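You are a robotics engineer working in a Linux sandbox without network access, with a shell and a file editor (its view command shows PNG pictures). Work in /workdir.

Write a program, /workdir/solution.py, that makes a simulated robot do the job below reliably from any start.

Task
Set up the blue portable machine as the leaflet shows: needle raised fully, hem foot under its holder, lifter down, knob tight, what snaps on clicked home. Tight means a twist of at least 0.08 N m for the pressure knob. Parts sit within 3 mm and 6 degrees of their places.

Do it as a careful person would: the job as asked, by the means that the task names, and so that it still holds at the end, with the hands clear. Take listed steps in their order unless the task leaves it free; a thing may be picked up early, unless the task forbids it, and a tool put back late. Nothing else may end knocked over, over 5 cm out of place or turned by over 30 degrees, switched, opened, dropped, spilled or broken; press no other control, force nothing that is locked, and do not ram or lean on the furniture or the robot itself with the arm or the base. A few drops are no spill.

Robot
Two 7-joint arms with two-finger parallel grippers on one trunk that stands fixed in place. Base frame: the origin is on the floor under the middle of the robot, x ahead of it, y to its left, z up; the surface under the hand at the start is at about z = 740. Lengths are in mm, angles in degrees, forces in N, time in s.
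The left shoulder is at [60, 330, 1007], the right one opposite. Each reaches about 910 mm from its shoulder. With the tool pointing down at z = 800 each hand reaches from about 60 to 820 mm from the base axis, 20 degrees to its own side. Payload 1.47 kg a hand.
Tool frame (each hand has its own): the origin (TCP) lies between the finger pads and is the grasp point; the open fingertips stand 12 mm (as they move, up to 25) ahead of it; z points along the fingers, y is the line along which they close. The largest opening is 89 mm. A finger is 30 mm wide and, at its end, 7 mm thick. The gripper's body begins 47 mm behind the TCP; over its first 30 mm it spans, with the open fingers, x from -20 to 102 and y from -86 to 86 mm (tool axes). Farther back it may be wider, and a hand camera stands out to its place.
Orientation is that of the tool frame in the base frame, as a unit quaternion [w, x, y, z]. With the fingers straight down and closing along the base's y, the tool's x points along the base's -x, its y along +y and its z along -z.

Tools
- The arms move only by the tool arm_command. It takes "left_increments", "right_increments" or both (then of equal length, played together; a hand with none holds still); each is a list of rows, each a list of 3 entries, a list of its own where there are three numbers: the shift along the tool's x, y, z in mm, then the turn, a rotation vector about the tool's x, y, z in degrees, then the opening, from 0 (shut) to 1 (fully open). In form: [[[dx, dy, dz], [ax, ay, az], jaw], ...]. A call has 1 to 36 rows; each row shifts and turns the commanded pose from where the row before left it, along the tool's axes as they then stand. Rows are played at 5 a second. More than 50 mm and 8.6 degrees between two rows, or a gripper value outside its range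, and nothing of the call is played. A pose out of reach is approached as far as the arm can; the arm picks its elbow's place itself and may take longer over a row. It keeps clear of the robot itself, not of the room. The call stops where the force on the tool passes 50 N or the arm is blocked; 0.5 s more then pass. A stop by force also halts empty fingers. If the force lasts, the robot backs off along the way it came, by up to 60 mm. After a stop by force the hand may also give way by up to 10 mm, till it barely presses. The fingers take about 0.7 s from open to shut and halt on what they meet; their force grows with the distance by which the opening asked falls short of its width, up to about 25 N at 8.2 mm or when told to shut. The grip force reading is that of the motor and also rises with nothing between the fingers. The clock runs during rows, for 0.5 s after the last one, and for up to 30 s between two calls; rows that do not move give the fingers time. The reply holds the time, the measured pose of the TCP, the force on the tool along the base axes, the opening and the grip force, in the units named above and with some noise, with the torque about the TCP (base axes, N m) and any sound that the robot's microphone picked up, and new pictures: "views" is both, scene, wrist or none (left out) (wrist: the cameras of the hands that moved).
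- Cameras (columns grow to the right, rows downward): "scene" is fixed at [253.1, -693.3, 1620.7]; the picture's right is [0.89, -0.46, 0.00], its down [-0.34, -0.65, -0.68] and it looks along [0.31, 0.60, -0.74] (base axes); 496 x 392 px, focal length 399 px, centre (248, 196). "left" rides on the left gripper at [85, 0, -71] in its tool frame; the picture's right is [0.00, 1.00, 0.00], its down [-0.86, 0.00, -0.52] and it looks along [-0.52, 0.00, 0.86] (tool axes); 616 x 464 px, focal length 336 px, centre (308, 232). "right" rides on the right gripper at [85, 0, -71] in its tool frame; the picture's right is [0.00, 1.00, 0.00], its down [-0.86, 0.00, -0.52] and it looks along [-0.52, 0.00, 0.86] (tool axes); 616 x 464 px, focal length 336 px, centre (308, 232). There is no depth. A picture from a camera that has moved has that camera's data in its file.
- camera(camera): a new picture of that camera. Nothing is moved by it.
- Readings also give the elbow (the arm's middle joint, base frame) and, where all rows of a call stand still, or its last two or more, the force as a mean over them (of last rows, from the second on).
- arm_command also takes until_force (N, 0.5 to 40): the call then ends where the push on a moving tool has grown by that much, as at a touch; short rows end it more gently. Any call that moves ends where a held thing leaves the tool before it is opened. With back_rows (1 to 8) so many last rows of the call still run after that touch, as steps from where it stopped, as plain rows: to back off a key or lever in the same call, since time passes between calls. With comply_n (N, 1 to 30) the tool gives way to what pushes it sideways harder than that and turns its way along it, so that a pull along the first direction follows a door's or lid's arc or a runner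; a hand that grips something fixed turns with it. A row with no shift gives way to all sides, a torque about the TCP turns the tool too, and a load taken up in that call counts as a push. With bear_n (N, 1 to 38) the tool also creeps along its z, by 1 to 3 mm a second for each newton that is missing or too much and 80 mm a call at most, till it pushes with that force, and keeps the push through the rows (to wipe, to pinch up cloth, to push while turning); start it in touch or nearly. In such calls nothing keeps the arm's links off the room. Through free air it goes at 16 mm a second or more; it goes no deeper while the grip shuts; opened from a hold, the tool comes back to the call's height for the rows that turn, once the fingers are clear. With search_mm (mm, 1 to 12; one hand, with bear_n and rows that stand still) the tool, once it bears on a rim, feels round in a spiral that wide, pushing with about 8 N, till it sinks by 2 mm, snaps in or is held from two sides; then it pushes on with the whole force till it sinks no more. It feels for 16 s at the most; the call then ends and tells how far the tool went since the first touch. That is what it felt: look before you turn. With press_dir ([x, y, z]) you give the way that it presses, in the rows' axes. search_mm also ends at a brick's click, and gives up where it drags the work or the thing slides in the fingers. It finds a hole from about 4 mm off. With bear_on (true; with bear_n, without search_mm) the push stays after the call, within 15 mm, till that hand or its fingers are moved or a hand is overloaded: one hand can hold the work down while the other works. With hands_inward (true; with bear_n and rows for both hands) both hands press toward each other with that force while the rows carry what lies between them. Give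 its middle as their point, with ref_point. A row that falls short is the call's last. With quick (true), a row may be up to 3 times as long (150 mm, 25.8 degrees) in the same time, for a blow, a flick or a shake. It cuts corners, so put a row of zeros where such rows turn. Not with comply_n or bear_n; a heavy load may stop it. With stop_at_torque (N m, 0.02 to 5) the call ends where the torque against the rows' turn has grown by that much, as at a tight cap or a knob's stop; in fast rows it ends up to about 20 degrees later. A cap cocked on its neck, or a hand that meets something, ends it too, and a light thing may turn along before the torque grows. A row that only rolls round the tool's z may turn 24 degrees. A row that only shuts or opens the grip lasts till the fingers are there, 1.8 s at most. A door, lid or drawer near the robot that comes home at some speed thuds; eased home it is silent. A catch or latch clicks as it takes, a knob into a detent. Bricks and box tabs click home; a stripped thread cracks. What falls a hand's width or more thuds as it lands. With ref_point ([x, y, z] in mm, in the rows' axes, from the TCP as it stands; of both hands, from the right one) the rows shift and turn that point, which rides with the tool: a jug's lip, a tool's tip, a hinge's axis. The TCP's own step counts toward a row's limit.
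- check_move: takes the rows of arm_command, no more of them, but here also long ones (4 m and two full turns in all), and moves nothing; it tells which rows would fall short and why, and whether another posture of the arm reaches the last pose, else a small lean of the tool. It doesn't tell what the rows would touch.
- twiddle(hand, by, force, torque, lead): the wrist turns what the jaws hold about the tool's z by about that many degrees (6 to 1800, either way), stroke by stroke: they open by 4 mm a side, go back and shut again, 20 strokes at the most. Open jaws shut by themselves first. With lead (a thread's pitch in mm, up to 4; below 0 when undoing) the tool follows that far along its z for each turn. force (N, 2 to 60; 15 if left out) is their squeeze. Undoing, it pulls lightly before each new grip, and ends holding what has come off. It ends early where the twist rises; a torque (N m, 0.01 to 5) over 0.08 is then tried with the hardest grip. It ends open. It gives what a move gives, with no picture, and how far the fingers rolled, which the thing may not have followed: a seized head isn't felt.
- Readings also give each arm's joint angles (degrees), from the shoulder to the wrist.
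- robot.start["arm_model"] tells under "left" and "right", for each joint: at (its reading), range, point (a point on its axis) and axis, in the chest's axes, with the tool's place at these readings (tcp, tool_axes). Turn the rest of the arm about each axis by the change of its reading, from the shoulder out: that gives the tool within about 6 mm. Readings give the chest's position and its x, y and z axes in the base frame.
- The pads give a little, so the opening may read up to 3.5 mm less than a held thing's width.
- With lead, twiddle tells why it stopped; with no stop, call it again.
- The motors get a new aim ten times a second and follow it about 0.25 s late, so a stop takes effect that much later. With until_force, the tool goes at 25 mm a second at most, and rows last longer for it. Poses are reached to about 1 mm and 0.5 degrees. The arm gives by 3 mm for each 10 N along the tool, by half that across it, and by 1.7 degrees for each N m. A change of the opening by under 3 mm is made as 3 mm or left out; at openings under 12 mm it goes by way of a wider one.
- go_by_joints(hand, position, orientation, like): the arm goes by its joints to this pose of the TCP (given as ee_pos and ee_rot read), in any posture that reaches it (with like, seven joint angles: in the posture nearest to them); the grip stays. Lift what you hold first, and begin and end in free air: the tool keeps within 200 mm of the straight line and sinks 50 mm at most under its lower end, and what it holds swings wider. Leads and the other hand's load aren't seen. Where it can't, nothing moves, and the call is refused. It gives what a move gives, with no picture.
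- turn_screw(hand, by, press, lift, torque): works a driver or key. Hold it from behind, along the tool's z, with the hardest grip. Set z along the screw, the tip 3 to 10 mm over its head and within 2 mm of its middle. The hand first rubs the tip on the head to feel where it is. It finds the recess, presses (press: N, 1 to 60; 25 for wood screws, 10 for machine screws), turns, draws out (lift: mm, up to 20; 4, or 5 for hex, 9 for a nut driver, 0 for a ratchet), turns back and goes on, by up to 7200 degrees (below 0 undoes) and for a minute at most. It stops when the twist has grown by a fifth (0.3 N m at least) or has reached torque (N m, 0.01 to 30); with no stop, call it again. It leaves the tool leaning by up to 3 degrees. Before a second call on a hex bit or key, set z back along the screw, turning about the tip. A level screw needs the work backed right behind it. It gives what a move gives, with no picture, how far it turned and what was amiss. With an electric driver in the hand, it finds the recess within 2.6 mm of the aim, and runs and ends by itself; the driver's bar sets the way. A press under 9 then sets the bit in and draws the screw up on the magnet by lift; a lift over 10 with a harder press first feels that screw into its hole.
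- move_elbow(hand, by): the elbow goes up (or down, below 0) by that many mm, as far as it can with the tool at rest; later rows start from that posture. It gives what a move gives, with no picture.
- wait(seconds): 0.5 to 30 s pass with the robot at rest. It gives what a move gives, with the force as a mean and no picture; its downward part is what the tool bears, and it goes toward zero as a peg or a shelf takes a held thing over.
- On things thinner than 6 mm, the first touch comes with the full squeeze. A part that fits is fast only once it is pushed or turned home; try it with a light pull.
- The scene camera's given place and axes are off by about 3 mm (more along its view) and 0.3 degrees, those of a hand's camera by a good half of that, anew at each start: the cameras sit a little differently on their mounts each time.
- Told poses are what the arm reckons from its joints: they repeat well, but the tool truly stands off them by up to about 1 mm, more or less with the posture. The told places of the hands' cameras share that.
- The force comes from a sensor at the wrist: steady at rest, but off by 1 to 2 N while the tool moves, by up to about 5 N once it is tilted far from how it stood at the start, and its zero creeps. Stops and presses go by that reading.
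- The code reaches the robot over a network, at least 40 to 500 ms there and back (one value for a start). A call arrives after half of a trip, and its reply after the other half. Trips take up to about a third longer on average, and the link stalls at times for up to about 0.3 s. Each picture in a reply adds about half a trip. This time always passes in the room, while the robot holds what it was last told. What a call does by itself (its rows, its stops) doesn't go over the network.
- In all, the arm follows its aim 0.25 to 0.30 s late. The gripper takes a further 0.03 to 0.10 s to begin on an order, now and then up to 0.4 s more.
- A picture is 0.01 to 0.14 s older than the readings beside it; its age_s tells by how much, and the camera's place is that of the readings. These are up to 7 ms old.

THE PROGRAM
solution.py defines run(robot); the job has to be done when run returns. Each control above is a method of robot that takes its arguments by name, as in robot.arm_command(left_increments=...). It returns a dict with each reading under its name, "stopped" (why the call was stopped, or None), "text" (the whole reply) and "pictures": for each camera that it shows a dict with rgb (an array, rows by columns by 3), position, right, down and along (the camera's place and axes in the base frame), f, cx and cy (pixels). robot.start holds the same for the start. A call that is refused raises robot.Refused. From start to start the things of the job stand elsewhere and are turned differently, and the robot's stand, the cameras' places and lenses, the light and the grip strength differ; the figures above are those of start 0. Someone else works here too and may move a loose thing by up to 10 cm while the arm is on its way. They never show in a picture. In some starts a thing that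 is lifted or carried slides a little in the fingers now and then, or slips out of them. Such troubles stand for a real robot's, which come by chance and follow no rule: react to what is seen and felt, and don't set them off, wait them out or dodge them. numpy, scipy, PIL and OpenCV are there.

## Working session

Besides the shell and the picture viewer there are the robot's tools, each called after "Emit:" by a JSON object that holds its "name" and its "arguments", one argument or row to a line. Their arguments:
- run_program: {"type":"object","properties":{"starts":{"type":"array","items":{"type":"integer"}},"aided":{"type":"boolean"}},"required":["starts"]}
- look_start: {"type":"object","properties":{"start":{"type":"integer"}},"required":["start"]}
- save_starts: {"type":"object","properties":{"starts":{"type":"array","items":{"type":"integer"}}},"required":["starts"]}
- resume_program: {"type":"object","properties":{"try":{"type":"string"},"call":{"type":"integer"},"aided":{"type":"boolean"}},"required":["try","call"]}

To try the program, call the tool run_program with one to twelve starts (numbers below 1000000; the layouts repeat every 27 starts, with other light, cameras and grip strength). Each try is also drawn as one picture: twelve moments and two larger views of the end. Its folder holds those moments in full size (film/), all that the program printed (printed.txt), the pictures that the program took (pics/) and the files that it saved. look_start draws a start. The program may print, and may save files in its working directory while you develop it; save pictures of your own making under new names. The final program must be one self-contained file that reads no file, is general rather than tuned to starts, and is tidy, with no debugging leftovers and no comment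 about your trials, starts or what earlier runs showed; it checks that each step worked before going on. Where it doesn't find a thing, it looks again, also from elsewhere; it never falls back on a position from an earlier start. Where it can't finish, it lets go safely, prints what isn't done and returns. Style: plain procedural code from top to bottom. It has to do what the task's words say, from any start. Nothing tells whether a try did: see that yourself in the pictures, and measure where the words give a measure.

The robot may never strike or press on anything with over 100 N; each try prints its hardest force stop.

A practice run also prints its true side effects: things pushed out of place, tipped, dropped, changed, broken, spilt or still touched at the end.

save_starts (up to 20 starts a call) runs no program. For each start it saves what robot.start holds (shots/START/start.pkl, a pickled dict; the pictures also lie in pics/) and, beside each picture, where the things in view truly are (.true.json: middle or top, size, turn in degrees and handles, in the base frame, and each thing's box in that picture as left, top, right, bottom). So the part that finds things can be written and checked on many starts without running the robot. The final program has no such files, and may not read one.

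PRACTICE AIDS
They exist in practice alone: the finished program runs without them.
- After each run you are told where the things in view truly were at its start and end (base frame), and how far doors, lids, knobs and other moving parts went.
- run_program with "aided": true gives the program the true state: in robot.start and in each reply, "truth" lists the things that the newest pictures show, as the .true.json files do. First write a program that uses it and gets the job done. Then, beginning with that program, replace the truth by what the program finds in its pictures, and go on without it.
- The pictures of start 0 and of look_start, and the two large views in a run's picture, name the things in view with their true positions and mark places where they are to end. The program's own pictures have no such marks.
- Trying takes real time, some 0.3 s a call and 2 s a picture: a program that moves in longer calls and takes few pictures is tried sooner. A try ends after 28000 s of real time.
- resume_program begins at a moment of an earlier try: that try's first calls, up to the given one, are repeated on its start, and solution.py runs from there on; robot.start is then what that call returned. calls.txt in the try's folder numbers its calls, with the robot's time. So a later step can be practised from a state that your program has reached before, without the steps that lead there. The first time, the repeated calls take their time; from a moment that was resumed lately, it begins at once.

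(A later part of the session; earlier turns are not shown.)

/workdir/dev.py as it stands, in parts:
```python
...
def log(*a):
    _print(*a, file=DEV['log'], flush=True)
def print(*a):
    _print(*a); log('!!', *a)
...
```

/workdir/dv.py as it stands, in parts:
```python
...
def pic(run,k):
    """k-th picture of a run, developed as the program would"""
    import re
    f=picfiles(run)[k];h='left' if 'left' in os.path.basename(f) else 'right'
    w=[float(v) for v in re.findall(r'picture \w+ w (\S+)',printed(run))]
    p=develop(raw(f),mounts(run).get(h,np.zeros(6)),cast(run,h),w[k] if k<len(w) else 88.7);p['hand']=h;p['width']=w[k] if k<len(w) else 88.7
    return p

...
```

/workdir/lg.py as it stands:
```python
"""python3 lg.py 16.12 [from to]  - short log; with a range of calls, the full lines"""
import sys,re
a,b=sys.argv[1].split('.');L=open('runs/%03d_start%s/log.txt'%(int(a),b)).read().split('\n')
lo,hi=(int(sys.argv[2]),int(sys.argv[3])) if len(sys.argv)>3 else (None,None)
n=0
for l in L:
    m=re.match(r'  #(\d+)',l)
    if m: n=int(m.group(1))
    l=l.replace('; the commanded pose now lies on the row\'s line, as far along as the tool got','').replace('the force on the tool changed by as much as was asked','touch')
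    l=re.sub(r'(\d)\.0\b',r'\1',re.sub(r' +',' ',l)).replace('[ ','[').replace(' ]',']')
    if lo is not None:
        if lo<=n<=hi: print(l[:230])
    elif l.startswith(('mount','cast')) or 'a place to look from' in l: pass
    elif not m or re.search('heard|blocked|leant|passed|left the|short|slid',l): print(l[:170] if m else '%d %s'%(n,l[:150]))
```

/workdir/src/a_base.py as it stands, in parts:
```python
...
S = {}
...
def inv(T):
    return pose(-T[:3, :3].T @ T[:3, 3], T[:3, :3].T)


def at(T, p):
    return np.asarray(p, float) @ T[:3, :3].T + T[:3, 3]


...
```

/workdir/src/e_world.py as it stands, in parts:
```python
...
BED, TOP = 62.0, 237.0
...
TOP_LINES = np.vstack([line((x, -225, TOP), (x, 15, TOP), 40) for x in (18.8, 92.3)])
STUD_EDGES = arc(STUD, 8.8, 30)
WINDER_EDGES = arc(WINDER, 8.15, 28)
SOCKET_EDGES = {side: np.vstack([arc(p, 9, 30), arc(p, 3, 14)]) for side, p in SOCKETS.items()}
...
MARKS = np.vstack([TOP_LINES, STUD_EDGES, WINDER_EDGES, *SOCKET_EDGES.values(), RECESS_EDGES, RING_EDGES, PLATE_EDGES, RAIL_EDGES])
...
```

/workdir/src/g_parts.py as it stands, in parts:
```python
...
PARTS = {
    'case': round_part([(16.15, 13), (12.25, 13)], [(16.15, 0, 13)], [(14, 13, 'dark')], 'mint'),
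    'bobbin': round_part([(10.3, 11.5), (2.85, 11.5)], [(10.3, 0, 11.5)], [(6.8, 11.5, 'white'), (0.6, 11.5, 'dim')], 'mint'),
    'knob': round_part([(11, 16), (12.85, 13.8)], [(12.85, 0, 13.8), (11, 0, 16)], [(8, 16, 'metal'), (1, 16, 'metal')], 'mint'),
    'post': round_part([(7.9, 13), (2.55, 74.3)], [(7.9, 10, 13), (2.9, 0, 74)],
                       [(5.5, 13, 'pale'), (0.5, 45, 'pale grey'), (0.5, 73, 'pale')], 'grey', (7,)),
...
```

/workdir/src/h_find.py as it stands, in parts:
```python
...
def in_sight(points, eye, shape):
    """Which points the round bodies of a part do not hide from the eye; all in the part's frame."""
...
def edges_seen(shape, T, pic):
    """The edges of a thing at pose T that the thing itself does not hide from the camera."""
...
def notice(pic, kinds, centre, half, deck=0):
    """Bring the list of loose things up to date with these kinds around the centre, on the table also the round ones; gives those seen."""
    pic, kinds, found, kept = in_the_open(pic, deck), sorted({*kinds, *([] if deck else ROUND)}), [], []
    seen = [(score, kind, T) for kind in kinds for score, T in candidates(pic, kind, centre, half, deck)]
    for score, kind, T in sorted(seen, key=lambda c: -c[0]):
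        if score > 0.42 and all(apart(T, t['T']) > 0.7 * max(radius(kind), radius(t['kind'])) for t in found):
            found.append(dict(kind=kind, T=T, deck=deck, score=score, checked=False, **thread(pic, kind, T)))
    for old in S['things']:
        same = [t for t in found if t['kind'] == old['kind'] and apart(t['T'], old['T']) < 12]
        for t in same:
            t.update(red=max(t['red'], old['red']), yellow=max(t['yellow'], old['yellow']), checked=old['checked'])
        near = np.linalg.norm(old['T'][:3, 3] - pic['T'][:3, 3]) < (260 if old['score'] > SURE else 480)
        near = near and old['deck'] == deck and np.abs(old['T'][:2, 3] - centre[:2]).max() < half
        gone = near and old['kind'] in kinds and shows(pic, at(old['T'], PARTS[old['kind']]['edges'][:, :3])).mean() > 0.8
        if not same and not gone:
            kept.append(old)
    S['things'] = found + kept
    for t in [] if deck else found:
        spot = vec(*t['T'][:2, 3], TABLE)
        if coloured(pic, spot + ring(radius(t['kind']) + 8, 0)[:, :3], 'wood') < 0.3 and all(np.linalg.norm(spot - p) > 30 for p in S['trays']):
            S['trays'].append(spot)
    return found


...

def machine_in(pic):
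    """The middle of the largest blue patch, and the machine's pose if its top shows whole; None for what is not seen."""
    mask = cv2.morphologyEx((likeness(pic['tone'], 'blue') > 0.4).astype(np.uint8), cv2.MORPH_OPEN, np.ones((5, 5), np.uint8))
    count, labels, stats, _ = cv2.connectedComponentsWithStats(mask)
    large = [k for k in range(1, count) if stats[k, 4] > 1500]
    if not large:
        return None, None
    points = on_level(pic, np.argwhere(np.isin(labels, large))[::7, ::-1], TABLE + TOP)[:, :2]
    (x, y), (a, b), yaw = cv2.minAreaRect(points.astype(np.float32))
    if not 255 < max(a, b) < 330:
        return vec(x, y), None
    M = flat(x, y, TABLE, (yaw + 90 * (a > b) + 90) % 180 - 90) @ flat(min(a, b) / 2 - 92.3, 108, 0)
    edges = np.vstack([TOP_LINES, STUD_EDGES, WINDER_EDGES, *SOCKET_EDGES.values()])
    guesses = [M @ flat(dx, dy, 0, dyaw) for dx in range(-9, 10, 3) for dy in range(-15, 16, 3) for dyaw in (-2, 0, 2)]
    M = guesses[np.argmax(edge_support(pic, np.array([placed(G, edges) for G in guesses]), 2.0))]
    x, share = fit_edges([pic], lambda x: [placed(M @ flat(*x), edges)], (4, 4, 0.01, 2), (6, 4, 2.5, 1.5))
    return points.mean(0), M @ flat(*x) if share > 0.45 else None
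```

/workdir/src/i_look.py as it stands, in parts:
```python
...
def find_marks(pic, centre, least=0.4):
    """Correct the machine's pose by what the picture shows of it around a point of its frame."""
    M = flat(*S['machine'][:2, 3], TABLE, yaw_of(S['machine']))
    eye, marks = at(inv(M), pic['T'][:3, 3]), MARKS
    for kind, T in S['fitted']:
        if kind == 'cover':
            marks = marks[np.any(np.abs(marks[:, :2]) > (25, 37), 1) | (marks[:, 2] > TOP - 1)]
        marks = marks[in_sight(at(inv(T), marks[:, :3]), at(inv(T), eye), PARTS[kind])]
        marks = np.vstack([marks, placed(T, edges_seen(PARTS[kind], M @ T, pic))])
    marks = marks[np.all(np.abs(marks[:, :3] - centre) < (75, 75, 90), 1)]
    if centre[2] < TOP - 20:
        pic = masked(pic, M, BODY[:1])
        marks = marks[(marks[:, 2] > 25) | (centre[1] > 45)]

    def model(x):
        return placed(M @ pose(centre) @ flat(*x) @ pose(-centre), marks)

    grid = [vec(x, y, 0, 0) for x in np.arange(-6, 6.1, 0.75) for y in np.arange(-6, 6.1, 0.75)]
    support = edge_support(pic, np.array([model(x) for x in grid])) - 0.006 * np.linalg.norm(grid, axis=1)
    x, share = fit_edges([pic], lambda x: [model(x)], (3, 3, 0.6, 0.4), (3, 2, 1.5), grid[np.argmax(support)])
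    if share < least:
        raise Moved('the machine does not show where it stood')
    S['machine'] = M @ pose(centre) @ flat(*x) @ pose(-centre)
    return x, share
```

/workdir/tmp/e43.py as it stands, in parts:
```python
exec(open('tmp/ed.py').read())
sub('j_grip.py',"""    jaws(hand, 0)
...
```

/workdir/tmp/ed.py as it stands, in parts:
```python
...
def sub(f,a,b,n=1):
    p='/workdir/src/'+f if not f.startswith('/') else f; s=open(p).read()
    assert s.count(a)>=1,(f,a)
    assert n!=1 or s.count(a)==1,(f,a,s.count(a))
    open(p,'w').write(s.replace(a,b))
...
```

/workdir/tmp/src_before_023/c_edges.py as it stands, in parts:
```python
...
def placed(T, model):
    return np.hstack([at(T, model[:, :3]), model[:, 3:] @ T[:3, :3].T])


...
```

```bash
cd /workdir && ls runs/045_start49/ | grep -v dbg | tr '\n' ' '; grep -l "fit hem foot" runs/*/log.txt | wc -l; ls -d runs/* | wc -l; grep -H "held thing\|left the fingers" runs/*/printed.txt | cut -c1-150; python3 lg.py 45.49 455 490 | cut -c1-220; cat dev.py | head -120
```

```text
calls.txt film film.png log.txt pics printed.txt solution.py state_0025.pkl state_0060.pkl state_0097.pkl state_0172.pkl state_0229.pkl state_0278.pkl state_0427.pkl state_0470.pkl state_0515.pkl state_0546.pkl state_0582.pkl state_0618.pkl state_0656.pkl state_0708.pkl state_0747.pkl state_0774.pkl state_0811.pkl 88
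167
runs/026_start7/printed.txt:    raise Moved(stopped) if 'held thing' not in stopped else Trouble(stopped)
runs/026_start7/printed.txt:<run_path>.Trouble: stopped in row 3 (left hand): the held thing left the tool; the commanded pose is now the measured one
runs/030_start4/printed.txt:Trying again: stopped (left hand): the held thing left the tool; the commanded pose is now the measured one
runs/032_start13/printed.txt:While clearing the hands: stopped (left hand): the held thing left the tool; the commanded pose is now the measured one
runs/032_start14/printed.txt:Trying again: stopped (left hand): the held thing left the tool; the commanded pose is now the measured one
runs/032_start8/printed.txt:Trying again: stopped (right hand): the held thing left the tool; the commanded pose is now the measured one
runs/033_start9/printed.txt:Trying again: stopped (left hand): the held thing left the tool; the commanded pose is now the measured one
runs/034_start27/printed.txt:Trying again: stopped (right hand): the held thing left the tool; the commanded pose is now the measured one
runs/034_start5/printed.txt:Trying again: stopped (left hand): the held thing left the tool; the commanded pose is now the measured one
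runs/035_start31/printed.txt:height -0.7 real -0.0 w 0.0 dF [ 0.2 -0.1  0.8] stopped in row 3 (right hand): the held thing left the tool; the commande
runs/036_start31/printed.txt:Trying again: stopped (right hand): the held thing left the tool; the commanded pose is now the measured one
runs/043_start47/printed.txt:Trying again: stopped (left hand): the held thing left the tool; the commanded pose is now the measured one
runs/044_start20/printed.txt:Trying again: stopped (left hand): the held thing left the tool; the commanded pose is now the measured one
runs/045_start49/printed.txt:Trying again: stopped in row 3 (right hand): the held thing left the tool; the commanded pose is now the measured one
 #455 t800 r [641.2 64.1 1041.7] F [-0.3 1.2 -0.3] tz 0.01 w 5.2 
 #456 t801 r [641.6 63.7 1030.8] F [-0.4 1.3 -0.3] tz 0.01 w 5.2 until_force=6 
 #457 t802 r [641.4 63.8 1032.4] F [-0.4 1.1 -0.4] tz 0.02 w 5.2 
 #458 t804 r [642.1 63.4 1032.1] F [-0.5 1. -0.4] tz 0.01 w 5.2 
 #459 t805 r [641.4 63.7 1032.3] F [-0.5 1.1 -0.3] tz 0.00 w 5.2 
 #460 t806 r [641.3 63.7 1032.3] F [-0.5 1.1 -0.5] tz -0.00 w 5.2 
 #461 t807 r [641.4 63.8 1031.2] F [-0.4 0.9 -0.2] tz 0.00 w 5.2 
 height 10.8
 #462 t809 r [641. 63.6 1022.1] F [-0.1 1.3 1.] tz 0.00 w 5.2 until_force=6 stopped in row 5 (right hand): touch
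 height 1.7
 #463 t812 r [641. 63.3 1020.8] F [-5.5 -3.3 16.7] tz -0.01 w 5.2 until_force=25 heard: snap
 #464 t813 r [641.5 63.5 1020.9] F [0.2 1.2 2.1] tz 0.04 w 5.2 
 height 0.5
 #465 t816 r [641.3 63.4 1018.2] F [-3.3 0. -1.9] tz 0.01 w 15.5 
 #466 t817 r [642.2 63.8 1042.9] F [-0.2 1.5 -0.1] tz 0.01 w 12.8 stopped in row 3 (right hand): the held thing left the tool
 #467 t818 r [642.1 63.7 1039.4] F [-0.4 1.3 -0.3] tz 0.01 w 12.8 until_force=10 
 #468 t821 r [603.6 36.8 1049.9] F [-0.3 1. -0.2] tz -0.00 w 12.8 until_force=10 
!! Trying again: stopped in row 3 (right hand): the held thing left the tool; the commanded pose is now the measured one
begin_at the place of the left spool post 0.1s ('right', 'cost 68', 'head 34 lean 42', [25, 9, 9, 111, -4, 18, 2])
 #469 t822 r [603.7 36.9 1050.] F [-0.3 1. -0.4] tz 0.01 w 12.8 
 #470 P47 picture right w 12.8
inspect [0. -0.1 0.3 0. -0.1 -0.] 0.98
fitted left spool post [0. -0.1 0.3 0. -0.1 -0.] clicks 3
===== fit right spool post call 470 t 822 cpu 56
 #471 t825 r [528.3 -13.3 1091.1] F [-0.7 1.1 -0.5] tz 0.01 w 12.8 travel 
 #472 t826 r [674.7 -142. 990.5] F [-0.4 1.1 -0.1] tz 0.02 w 12.8 
 #473 t828 r [610.2 -223.5 851.] F [-0.5 0.7 -0.4] tz 0.01 w 12.8 
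 #474 t829 r [610.8 -224.2 811.5] F [-0.5 1.1 -0.2] tz 0.02 w 12.8 
begin_at a place to look from 0.2s ('right', 'cost 105', 'head 45 lean 61', [-11, 44, -2, 123, -63, -57, 13])
 #475 t831 r [610.3 -224. 811.1] F [-0.4 1.2 -0.1] tz 0.01 w 88.8 
 #476 t832 r [610.3 -224. 811.1] F [-0.1 1. -0.1] tz 0.01 w 88.8 
 #477 P48 picture right w 88.8
notice 1.0s reel(607,-163,744|0 0.95 red) reel(603,-228,744|0 0.71 yellow) post(666,-167,746|0 0.58)
 #478 t834 r [609.7 -223.5 850.8] F [-0.5 0.9 -0.3] tz 0.02 w 88.8 travel 
 #479 t837 r [602. -185.1 875.9] F [-0.3 0.6 -0.2] tz 0.01 w 88.8 
 #480 t838 r [602. -184.4 876.2] F [-0.5 1. -0.2] tz 0.01 w 88.8 
begin_at the right spool post 0.3s ('right', 'cost 78', 'head 15 lean 41', [19, 13, -5, 140, -5, -16, 5])
 #481 t839 r [602. -184.4 876.2] F [-0.5 1. -0.4] tz 0.02 w 88.8 
 #482 P49 picture right w 88.8
notice 0.9s post(666,-166,748|0 0.98) reel(607,-163,744|0 0.84 red) cap(540,-224,744|0 0.77) cap(543,-159,739|0 0.72)
locate post [666.9 -166.9 747. 0. 0. 0.] 1.00 
 #483 t842 r [660.6 -168.9 861.4] F [-0.4 0.9 -0.1] tz 0.00 w 18.5 
 #484 t843 r [660.5 -168.9 861.5] F [-0.4 0.8 -0.3] tz 0.01 w 18.5 
 #485 P50 picture right w 18.5
locate post [667. -166.8 747. 0. 0. 0.] 0.87 
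 #486 t844 r [662.1 -168.9 861.6] F [-0.5 0.8 -0.2] tz 0.01 w 18.5 
 #487 t848 r [662.5 -168.1 789.6] F [-0.2 0.9 -0.1] tz 0.01 w 18.5 until_force=6 
 #488 t849 r [662.3 -168.2 789.4] F [-0.4 1. -0.1] tz 0.01 w 18.5 
 #489 t850 r [660.9 -168.5 789.7] F [-0.3 0.8 -0.1] tz 0.01 w 18.5 
 #490 t851 r [660.9 -168.2 788.8] F [-0.3 1. 0.] tz 0.02 w 18.5 

# ---- development only
import time, pickle, traceback, base64
np.set_printoptions(precision=1, suppress=True, linewidth=200)
KEYS = {(359, 157, 1155): 0, (352, 172, 1133): 1, (380, 92, 1154): 2, (392, 246, 1094): 3, (366, 140, 1112): 4, (383, 87, 1076): 5, (373, 118, 1132): 6, (415, 205, 1081): 7, (337, 201, 1166): 8, (340, 195, 1162): 9, (363, 147, 1155): 10, (372, 122, 1126): 11, (361, 152, 1139): 12, (332, 208, 1182): 13, (362, 147, 1136): 14, (444, 336, 1121): 15, (362, 150, 1138): 16, (346, 184, 1172): 17, (370, 128, 1103): 18, (349, 176, 1119): 19}
DEV = dict(n=-1, pic=-1, h='left', log=open('log.txt', 'w'), clock=0, fit=None)
_print = print
def log(*a):
    _print(*a, file=DEV['log'], flush=True)
def print(*a):
    _print(*a); log('!!', *a)
def start_id(robot):
    p = np.array(robot.start['left_ee_pos'])
    return next((n for k, n in KEYS.items() if np.abs(p - k).max() < 2), None)
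_note = note
def note(reply):
    r = _note(reply)
    DEV['n'] += 1; DEV['clock'] = reply['clock']
    extra = [l for l in reply['text'].split('\n') if not l.startswith(('left_', 'right_', 'left joints', 'right joints', 'clock', 'chest', 'It is shown', 'truth', 'stops so far'))]
    h = DEV['h']
    if DEV['n']:
        log('  #%d t%.0f %s' % (DEV['n'], reply['clock'], h[0]), S[h]['T'][:3, 3], 'F', S[h]['force'], 'tz %.2f' % (S[h]['torque'] @ S[h]['T'][:3, 2]), 'w', S[h]['width'], DEV.pop('what', ''), ' | '.join(extra).replace('; the commanded pose is now the measured one', '')[:300])
    return r
_play = play
def play(hand, rows, **o):
    DEV['h'] = hand; DEV['what'] = ' '.join('%s=%s' % (k, v) for k, v in o.items() if k != 'press_dir')
    return _play(hand, rows, **o)
_travel = travel
def travel(hand, goal):
    DEV['h'] = hand; DEV['what'] = 'travel'
    if type(S['robot']).__name__ != 'Spy':
        rb = S['robot']; g = rb.go_by_joints
        class Spy:
            spied = True
            def __getattr__(self, k): return getattr(rb, k)
            def go_by_joints(self, **k):
                q0 = S[k['hand']]['joints']
                try: r = g(**k)
                except rb.Refused as e:
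                    log('   refused', q0.round().tolist(), np.round(k['like']).tolist(), str(e)[:300]); raise
                q = np.array(r[k['hand'] + '_joint angles'])
                if np.abs(q - k['like']).max() > 6: log('   OTHER POSTURE', q0.round().tolist(), np.round(k['like']).tolist(), q.round().tolist())
                return r
        S['robot'] = Spy()
    r = _travel(hand, goal)
    if not r: log('travel refused')
    return r
_look = look
def look(h):
    p = _look(h); DEV['n'] += 1; DEV['pic'] += 1; p['n'] = DEV['pic']
    log('  #%d P%d picture %s w %.1f' % (DEV['n'], p['n'], h, S[h]['width']))
    return p
_fit_edges = fit_edges
def fit_edges(pics, models, *a, **k):
    x, share = _fit_edges(pics, models, *a, **k)
    DEV['fit'] = pics, models(x), share
    DEV['fits'] = DEV.get('fits', [])[-20:] + [DEV['fit']]
    return x, share
def overlay(tag):
    pics, models, share = DEV['fit']
    pic = pics[-1]; uv = project(pic, models[-1][:, :3]); ok = shows(pic, models[-1][:, :3])
    if not ok.any(): ok[:] = True
    r = np.clip(np.ptp(uv[ok], axis=0).max() / 2 + 15, 50, 260); s = 200 / r; o = (uv[ok].max(0) + uv[ok].min(0)) / 2 - r
    im = cv2.warpAffine(pic['rgb'][:, :, ::-1], np.array([[s, 0, -o[0] * s], [0, s, -o[1] * s]]), (400, 400), flags=cv2.INTER_CUBIC)
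    im = np.clip(255 * (im / 255 * 1.1) ** 0.8, 0, 255).astype(np.uint8)
    for p, k in zip(np.clip((uv - o) * s, -999, 999), ok):
        cv2.circle(im, (int(p[0] * 8), int(p[1] * 8)), 7, (0, 255, 0) if k else (0, 0, 255), -1, cv2.LINE_AA, 3)
    cv2.putText(im, '%d %s %.2f' % (pic.get('n', -1), tag, share), (3, 14), 0, 0.5, (0, 255, 255), 1)
    cv2.imwrite('dbg_%03d_%s.jpg' % (pic.get('n', -1), tag), im)
    return share
def six(T):
    return np.r_[T[:3, 3], rotvec(T[:3, :3])]
def wrapped(f, after):
    def g(*a, **k):
        t = time.process_time()
        try: r = f(*a, **k)
        except Trouble as e:
            after(e, time.process_time() - t, *a); raise
        after(r, time.process_time() - t, *a)
        return r
    return g
def bad(r): return isinstance(r, Trouble)
calibrate = wrapped(calibrate, lambda r, t, h: (log('mount', h, S[h]['mount'].tolist()), log('cast', h, S[h]['cast'].tolist())))
find_machine = wrapped(find_machine, lambda r, t: bad(r) or log('machine', [*map(float, S['machine'][:3, 3].round(2)), round(float(yaw_of(S['machine'])), 2)]))
notice = wrapped(notice, lambda r, t, *a: log('notice %.1fs' % t, ' '.join('%s(%d,%d,%d|%d %.2f%s)' % (v['kind'], *v['T'][:3, 3], yaw_of(v['T']), v['score'], ' ' + (thread_of(v) or '') if v['kind'] in ('bobbin', 'reel') else '') for v in r)))
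locate = wrapped(locate, lambda r, t, pics, kind, *a: log('locate', kind, six(r[0]), '%.2f' % r[1], overlay('loc') and ''))
find_marks = wrapped(find_marks, lambda r, t, *a: log('marks', r if bad(r) else r[0], '%.2f' % overlay('marks'), 'M', S['machine'][:3, 3], '%.2f' % yaw_of(S['machine'])))
begin_at = wrapped(begin_at, lambda r, t, o, what, *a: log('begin_at', what, '%.1fs' % t, r if bad(r) else (r['hand'], 'cost %d' % r['cost'], 'head %d lean %d' % (np.degrees(np.arctan2(*ahead(r['way'][-1])[1::-1])), np.degrees(np.arccos(np.clip(-r['way'][-1][2, 2], -1, 1)))), S[r['hand']]['joints'].round().tolist())))
_measure_held = measure_held
def measure_held(hand, pic):
    try: return _measure_held(hand, pic)
    finally:
        held = S[hand]['held']
        if held:
            P = pic['tool'] @ inv(held['G']); share = max(f[2] for f in DEV['fits'] if f[0][-1].get('n') == pic['n'])
            DEV['fit'] = [pic], [placed(P, edges_seen(PARTS[held['kind']], P, pic))], share
            log('held moved', six(held['first'] @ inv(held['G'])), '%.2f' % overlay('held'))
height_over = wrapped(height_over, lambda r, t, *a: log('   height %.1f' % r))
gauge = wrapped(gauge, lambda r, t, h, *a: bad(r) or log('gauged %.1f' % sunk(S[h]['held'])))
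press_on = wrapped(press_on, lambda r, t, *a: log('pressed', a[2]))
twist_on = wrapped(twist_on, lambda r, t, *a: log('   twist %.3f' % r))
def best_overlay(tag):
    DEV['fit'] = max([f for f in DEV['fits'] if f[0][-1].get('n') == DEV['pic']] or DEV['fits'], key=lambda f: f[2])
    return overlay(tag)
inspect = wrapped(inspect, lambda r, t, step: log('inspect', r if bad(r) else six(r[1]), '%.2f' % best_overlay('insp')))
foot_offset = wrapped(foot_offset, lambda r, t, *a: log('foot offset', r if bad(r) else six(r)))
note_fitted = wrapped(note_fitted, lambda r, t, step, Q: log('fitted' if not bad(r) else 'NOT FITTED', step['name'], six(Q), 'clicks', S['clicks']))
mark_angle = wrapped(mark_angle, lambda r, t, pic: log('mark', r))
lifter_angle = wrapped(lifter_angle, lambda r, t, pic: log('lifter', r))
_persist = persist
def persist(action, *what):
    log('=====', action.__name__, what[0]['name'] if what else '', 'call', DEV['n'], 't %.0f' % DEV['clock'], 'cpu %.0f' % time.process_time())
    pickle.dump({k: v for k, v in S.items() if k not in ('robot', 'views')}, open('state_%04d.pkl' % DEV['n'], 'wb'))
    return _persist(action, *what)
_run = run
def run(robot):
    try: _run(robot)
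    except Exception: print(traceback.format_exc())
    log('===== END t %.0f cpu %.0f' % (DEV['clock'], time.process_time()))
def only(robot, names, views=(2, 1, 0)):
```

```bash
cd /workdir && cat > tmp/slips.py <<'E'
import glob,re,collections
cnt=collections.Counter()
for f in sorted(glob.glob('runs/*/log.txt')):
    part='';L=open(f).read().split('\n')
    for i,l in enumerate(L):
        m=re.match(r'===== fit (.*) call',l)
        if m: part=m.group(1); cnt[part]+=1
        if l.startswith('  #') and ('held thing' in l or 'thud' in l): print(f.split('/')[1],part,l[:170])
        elif '!!' in l and 'left the fingers' in l: print(f.split('/')[1],part,l[:100])
print(cnt)
E
python3 tmp/slips.py
```

```text
022_start13    #55 t139 l [ 509.7   93.3 1060.2] F [-0.8 -0.9  0.1] tz -0.03 w 0.0  heard: thud | stopped (left hand): the held thing left the tool
026_start7    #74 t209 l [370.4  90.7 775.2] F [-3.2  4.8  0.7] tz -0.01 w 0.0  stopped in row 3 (left hand): the held thing left the tool
027_start7    #54 t186 l [366.2 101.  765.9] F [-3.   4.1  0.8] tz -0.01 w 0.0  stopped in row 2 (left hand): the held thing left the tool
030_start4 hook cover   #114 t158 l [298.1 187.6 854.8] F [-0.1 -0.1 -0.4] tz -0.00 w 0.0 travel stopped (left hand): the held thing left the tool
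032_start13 hem foot   #839 t1580 l [553.  118.2 905.8] F [2.1 0.4 2. ] tz -0.02 w 0.0  heard: thud | stopped (left hand): the held thing left the tool
032_start14 hook cover   #109 t149 l [ 467.4  146.5 1028.8] F [-1.6 -0.3  0.3] tz 0.02 w 0.0  heard: thud | stopped (left hand): the held thing left the tool
032_start2 left spool post   #482 t859 r [ 635.5 -134.2 1029.6] F [-0.3 -0.2 -0.2] tz -0.02 w 12.8  heard: thud
032_start8 hem foot   #757 t1227 r [507.8 305.7 838.9] F [ 0.  -1.  -1.9] tz -0.02 w 0.0 travel stopped (right hand): the held thing left the tool
033_start9 hook cover   #126 t191 l [572.5 114.8 857.6] F [-0.6  0.3 -0.5] tz -0.01 w 0.0  heard: thud | stopped (left hand): the held thing left the tool
034_start27 left felt   #649 t1132 r [ 563.8 -109.8 1140.9] F [ 0.2 -0.1 -0.4] tz 0.01 w 0.0  heard: thud | stopped (right hand): the held thing left the tool
034_start31 hem foot   #854 t1529 r [563.5  36.7 849.3] F [-0.5 -0.6  1. ] tz -0.02 w 0.0 until_force=10 stopped in row 7 (right hand): the held thing left the tool
034_start33 hem foot   #823 t1230 r [471.6 312.5 780.4] F [-0.4 -0.3  1. ] tz 0.01 w 0.0  stopped in row 2 (right hand): the held thing left the tool
034_start5 hook cover   #122 t200 l [499.  329.6 979. ] F [ 0.1 -0.4 -0.3] tz 0.01 w 0.0  stopped (left hand): the held thing left the tool
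035_start31    #33 t61 r [501.9 290.5 780. ] F [-1.4 -0.6  2. ] tz -0.00 w 0.0  stopped in row 2 (right hand): the held thing left the tool
035_start31    #91 t139 r [494.5 287.6 778.9] F [-0.9 -0.5  1.4] tz -0.00 w 0.0  stopped in row 2 (right hand): the held thing left the tool
035_start31    #92 t140 r [494.3 287.4 786.3] F [-1.7 -0.1  1.2] tz 0.01 w 0.0  stopped in row 3 (right hand): the held thing left the tool
036_start31 hem foot   #108 t188 r [ 439.9 -313.1 1129.9] F [-0.6  0.7  0. ] tz 0.00 w 17.9  heard: thud
036_start31 hem foot   #144 t259 r [444.4 -30.2 864.3] F [-1.7 -0.1 -1.4] tz 0.02 w 0.0  stopped (right hand): the held thing left the tool
038_start18 hem foot   #173 t271 r [555.8 123.4 891.1] F [-0.1  0.1 -0.2] tz -0.01 w 7.2  heard: thud
043_start47 hook cover   #62 t166 l [779.3  52.3 771.2] F [-4.6 -0.9 -4.2] tz -0.01 w 0.0 travel stopped (left hand): the held thing left the tool
044_start20 hook cover   #43 t108 l [282.3 112.8 896.4] F [-2.  -1.1  0.7] tz -0.04 w 0.0  heard: thud | stopped (left hand): the held thing left the tool
045_start49 left spool post   #466 t817 r [ 642.2   63.8 1042.9] F [-0.2  1.5 -0.1] tz 0.01 w 12.8  stopped in row 3 (right hand): the held thing left the tool
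Counter({'hem foot': 88, 'hook cover': 81, 'bed extension': 60, 'bobbin case': 60, 'wound bobbin': 58, 'left spool post': 54, 'empty bobbin': 52, 'pressure knob': 51, 'left felt': 48, 'right spool post': 48, 'red reel': 47, 'left spool cap': 46, 'right felt': 46, 'yellow reel': 45, 'right spool cap': 45})
```

```bash
cd /workdir && cat tmp/ed.py tmp/footpics.py; cat > tmp/e1.py <<'E'
exec(open('tmp/ed.py').read())
sub('src/h_find.py','''def machine_in(pic):''','''def marks_seen(pic, M):
    """The edges of the machine at pose M, and of the parts on it, as far as those parts do not hide them."""
    eye, marks = at(inv(M), pic['T'][:3, 3]), MARKS
    for kind, T in S['fitted']:
        if kind == 'cover':
            marks = marks[np.any(np.abs(marks[:, :2]) > (25, 37), 1) | (marks[:, 2] > TOP - 1)]
        marks = marks[in_sight(at(inv(T), marks[:, :3]), at(inv(T), eye), PARTS[kind])]
        marks = np.vstack([marks, placed(T, edges_seen(PARTS[kind], M @ T, pic))])
    return marks


def machine_in(pic):''')
sub('src/h_find.py','''    edges = np.vstack([TOP_LINES, STUD_EDGES, WINDER_EDGES, *SOCKET_EDGES.values()])
''','''    edges = marks_seen(pic, M)
    edges = edges[edges[:, 2] > TOP - 1]
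''')
sub('src/i_look.py','''    eye, marks = at(inv(M), pic['T'][:3, 3]), MARKS
    for kind, T in S['fitted']:
        if kind == 'cover':
            marks = marks[np.any(np.abs(marks[:, :2]) > (25, 37), 1) | (marks[:, 2] > TOP - 1)]
        marks = marks[in_sight(at(inv(T), marks[:, :3]), at(inv(T), eye), PARTS[kind])]
        marks = np.vstack([marks, placed(T, edges_seen(PARTS[kind], M @ T, pic))])
''','''    marks = marks_seen(pic, M)
''')
sub('src/h_find.py','''            t.update(red=max(t['red'], old['red']), yellow=max(t['yellow'], old['yellow']), checked=old['checked'])''',
'''            t.update({key: max(t[key], old[key]) for key in ('red', 'yellow', 'score', 'checked')})''')
E
python3 tmp/e1.py; grep -n "^machine\|^=====" runs/0[34]*/log.txt | awk -F: '/=====/{p=$3} /:machine/{ if (p!="" && $1==f) print $1, p, $3} {f=$1} /END/{p=""}' | cut -c1-170 | tail -40
```

```text
import re,sys
def sub(f,a,b,n=1):
    p='/workdir/src/'+f if not f.startswith('/') else f; s=open(p).read()
    assert s.count(a)>=1,(f,a)
    assert n!=1 or s.count(a)==1,(f,a,s.count(a))
    open(p,'w').write(s.replace(a,b))
def func(f,name,new):
    """replace a whole top-level function"""
    p='/workdir/src/'+f; s=open(p).read()
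    m=re.search(r'^def %s\(.*?(?=^\S|\Z)'%name,s,re.S|re.M)
    assert m,(f,name)
    tail=re.search(r'\n*\Z',m.group(0)).group(0)
    open(p,'w').write(s[:m.start()]+(new.strip('\n')+tail if new.strip() else '')+s[m.end():])
from dv import *
import re
def footpics():
    out=[]
    for d in sorted(glob.glob('runs/0[2-9][0-9]_*')):
        if not os.path.exists(d+'/log.txt'): continue
        r='%d.%s'%(int(d[5:8]),d.split('start')[1])
        L=open(d+'/log.txt').read()
        i=L.find('fit hem foot')
        if i<0 or int(d[5:8])<25: continue
        L=L[i:]; j=L.find('=====',10); L=L[:j] if j>0 else L
        lines=L.split('\n')
        for k,l in enumerate(lines):
            m=re.search(r'P(\d+) picture',l)
            if m:
                tag=lines[k+1].split(' ')[0]
                out.append((r,int(m.group(1)),tag,lines[k+1],lines[k+2]))
    return out
def machine_at(r,k):
    L=printed(r); L=L[:L.find(' P%d picture'%k)]
    m=re.findall(r'marks .* M \[(.*)\] (\S+)',L)[-1]
    return flat(*map(float,m[0].split()),float(m[1]))
def rect(p,P,models=(),z=1.2,hx=26,hy=13,text=''):
    xs=np.arange(hx,-hx,-0.1); ys=np.arange(hy,-hy,-0.1)
    grid=np.stack(np.broadcast_arrays(xs[:,None],ys[None,:],z),-1)
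    im=sample(p['rgb'],project(p,at(P,grid)),cv2.INTER_CUBIC)[:,:,::-1]
    im=np.clip(255*(im/255.*1.3)**0.75,0,255).astype(np.uint8).copy()
    for m in models:
        for x,y,_ in at(inv(P),on_level(p,project(p,m[:,:3]),P[2,3]+z)): cv2.circle(im,(int((hy-y)*10),int((hx-x)*10)),1,(0,255,0),-1)
    cv2.putText(im,text,(2,14),0,0.5,(0,255,255),1)
    return im
def sheet(ims,n):
    while len(ims)%n: ims.append(0*ims[0])
    cv2.imwrite('tmp/o.png',np.vstack([np.hstack(ims[i:i+n]) for i in range(0,len(ims),n)]))
def allfoot(r):
    L=printed(r); i=L.find('fit hem foot'); L=L[i:]; j=L.find('=====',10); L=L[:j]
    lines=L.split('\n'); ims=[]
    for k,l in enumerate(lines):
        m=re.search(r'#(\d+) P(\d+) picture',l)
        if not m: continue
        n=int(m.group(2)); p=pic(r,n); lean=np.degrees(np.arccos(-p['tool'][2,2]))
        if lines[k+1].startswith('held') and lean>60:
            P=p['tool']@inv(hold(11,1,lean,2)['G'])
        elif lines[k+1].startswith('foot offset'):
            P=machine_at(r,n)@flat(47,0,BED)
        else: continue
        ims.append(rect(p,P,[placed(P,PARTS['foot']['edges'])],text='%s #%s w%.1f'%(r,m.group(1),p['width'])))
    return ims
runs/032_start1/log.txt ===== fit hem foot call 736 t 1108 cpu 63 machine [591.9, 83.23, 740.0, -0.07]
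runs/032_start1/log.txt ===== fit hem foot call 736 t 1108 cpu 63 machine [591.78, 83.2, 740.0, -0.04]
runs/032_start1/log.txt ===== fit hem foot call 736 t 1108 cpu 63 machine [593.23, 87.2, 740.0, -0.02]
runs/032_start1/log.txt ===== fit hem foot call 736 t 1108 cpu 63 machine [593.27, 86.04, 740.0, 0.03]
runs/032_start9/log.txt ===== fit left spool post call 371 t 638 cpu 35 machine [642.39, 135.32, 740.0, 0.13]
runs/032_start9/log.txt ===== fit left spool post call 371 t 638 cpu 35 machine [642.25, 135.38, 740.0, 0.17]
runs/033_start17/log.txt ===== fit hem foot call 759 t 1139 cpu 74 machine [642.84, 80.75, 740.0, -0.0]
runs/033_start17/log.txt ===== fit hem foot call 759 t 1139 cpu 74 machine [642.15, 81.06, 740.0, -0.15]
runs/033_start3/log.txt ===== fit hook cover call 91 t 143 cpu 23 machine [639.81, 135.54, 740.0, 0.82]
runs/039_start18/log.txt ===== fit hem foot call 121 t 187 cpu 20 machine [643.01, -14.64, 740.0, 0.0]
runs/039_start18/log.txt ===== fit hem foot call 121 t 187 cpu 20 machine [644.67, -13.71, 740.0, -0.19]
runs/040_start18/log.txt ===== fit hem foot call 118 t 187 cpu 22 machine [642.96, -14.48, 740.0, -0.04]
runs/041_start18/log.txt ===== fit hem foot call 122 t 189 cpu 20 machine [642.73, -14.62, 740.0, 0.03]
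runs/043_start47/log.txt ===== fit hook cover call 16 t 27 cpu 13 machine [594.1, 135.44, 740.0, -0.08]
runs/045_start101/log.txt ===== fit right spool cap call 760 t 1166 cpu 110 machine [593.59, 137.56, 740.0, -0.0]
runs/045_start45/log.txt ===== fit left spool cap call 652 t 1067 cpu 70 machine [642.32, -5.2, 740.0, -0.19]
runs/045_start45/log.txt ===== fit left spool cap call 652 t 1067 cpu 70 machine [643.99, -8.8, 740.0, -0.07]Traceback (most recent call last):
  File "/workdir/tmp/e1.py", line 2, in <module>
    sub('src/h_find.py','''def machine_in(pic):''','''def marks_seen(pic, M):
    ~~~^^^^^^^^^^^^^^^^^^^^^^^^^^^^^^^^^^^^^^^^^^^^^^^^^^^^^^^^^^^^^^^^^^^^^^
        """The edges of the machine at pose M, and of the parts on it, as far as those parts do not hide them."""
        ^^^^^^^^^^^^^^^^^^^^^^^^^^^^^^^^^^^^^^^^^^^^^^^^^^^^^^^^^^^^^^^^^^^^^^^^^^^^^^^^^^^^^^^^^^^^^^^^^^^^^^^^^
    ...<8 lines>...
    
    
    def machine_in(pic):''')
    ^^^^^^^^^^^^^^^^^^^^^^^^
  File "<string>", line 3, in sub
FileNotFoundError: [Errno 2] No such file or directory: '/workdir/src/src/h_find.py'
```

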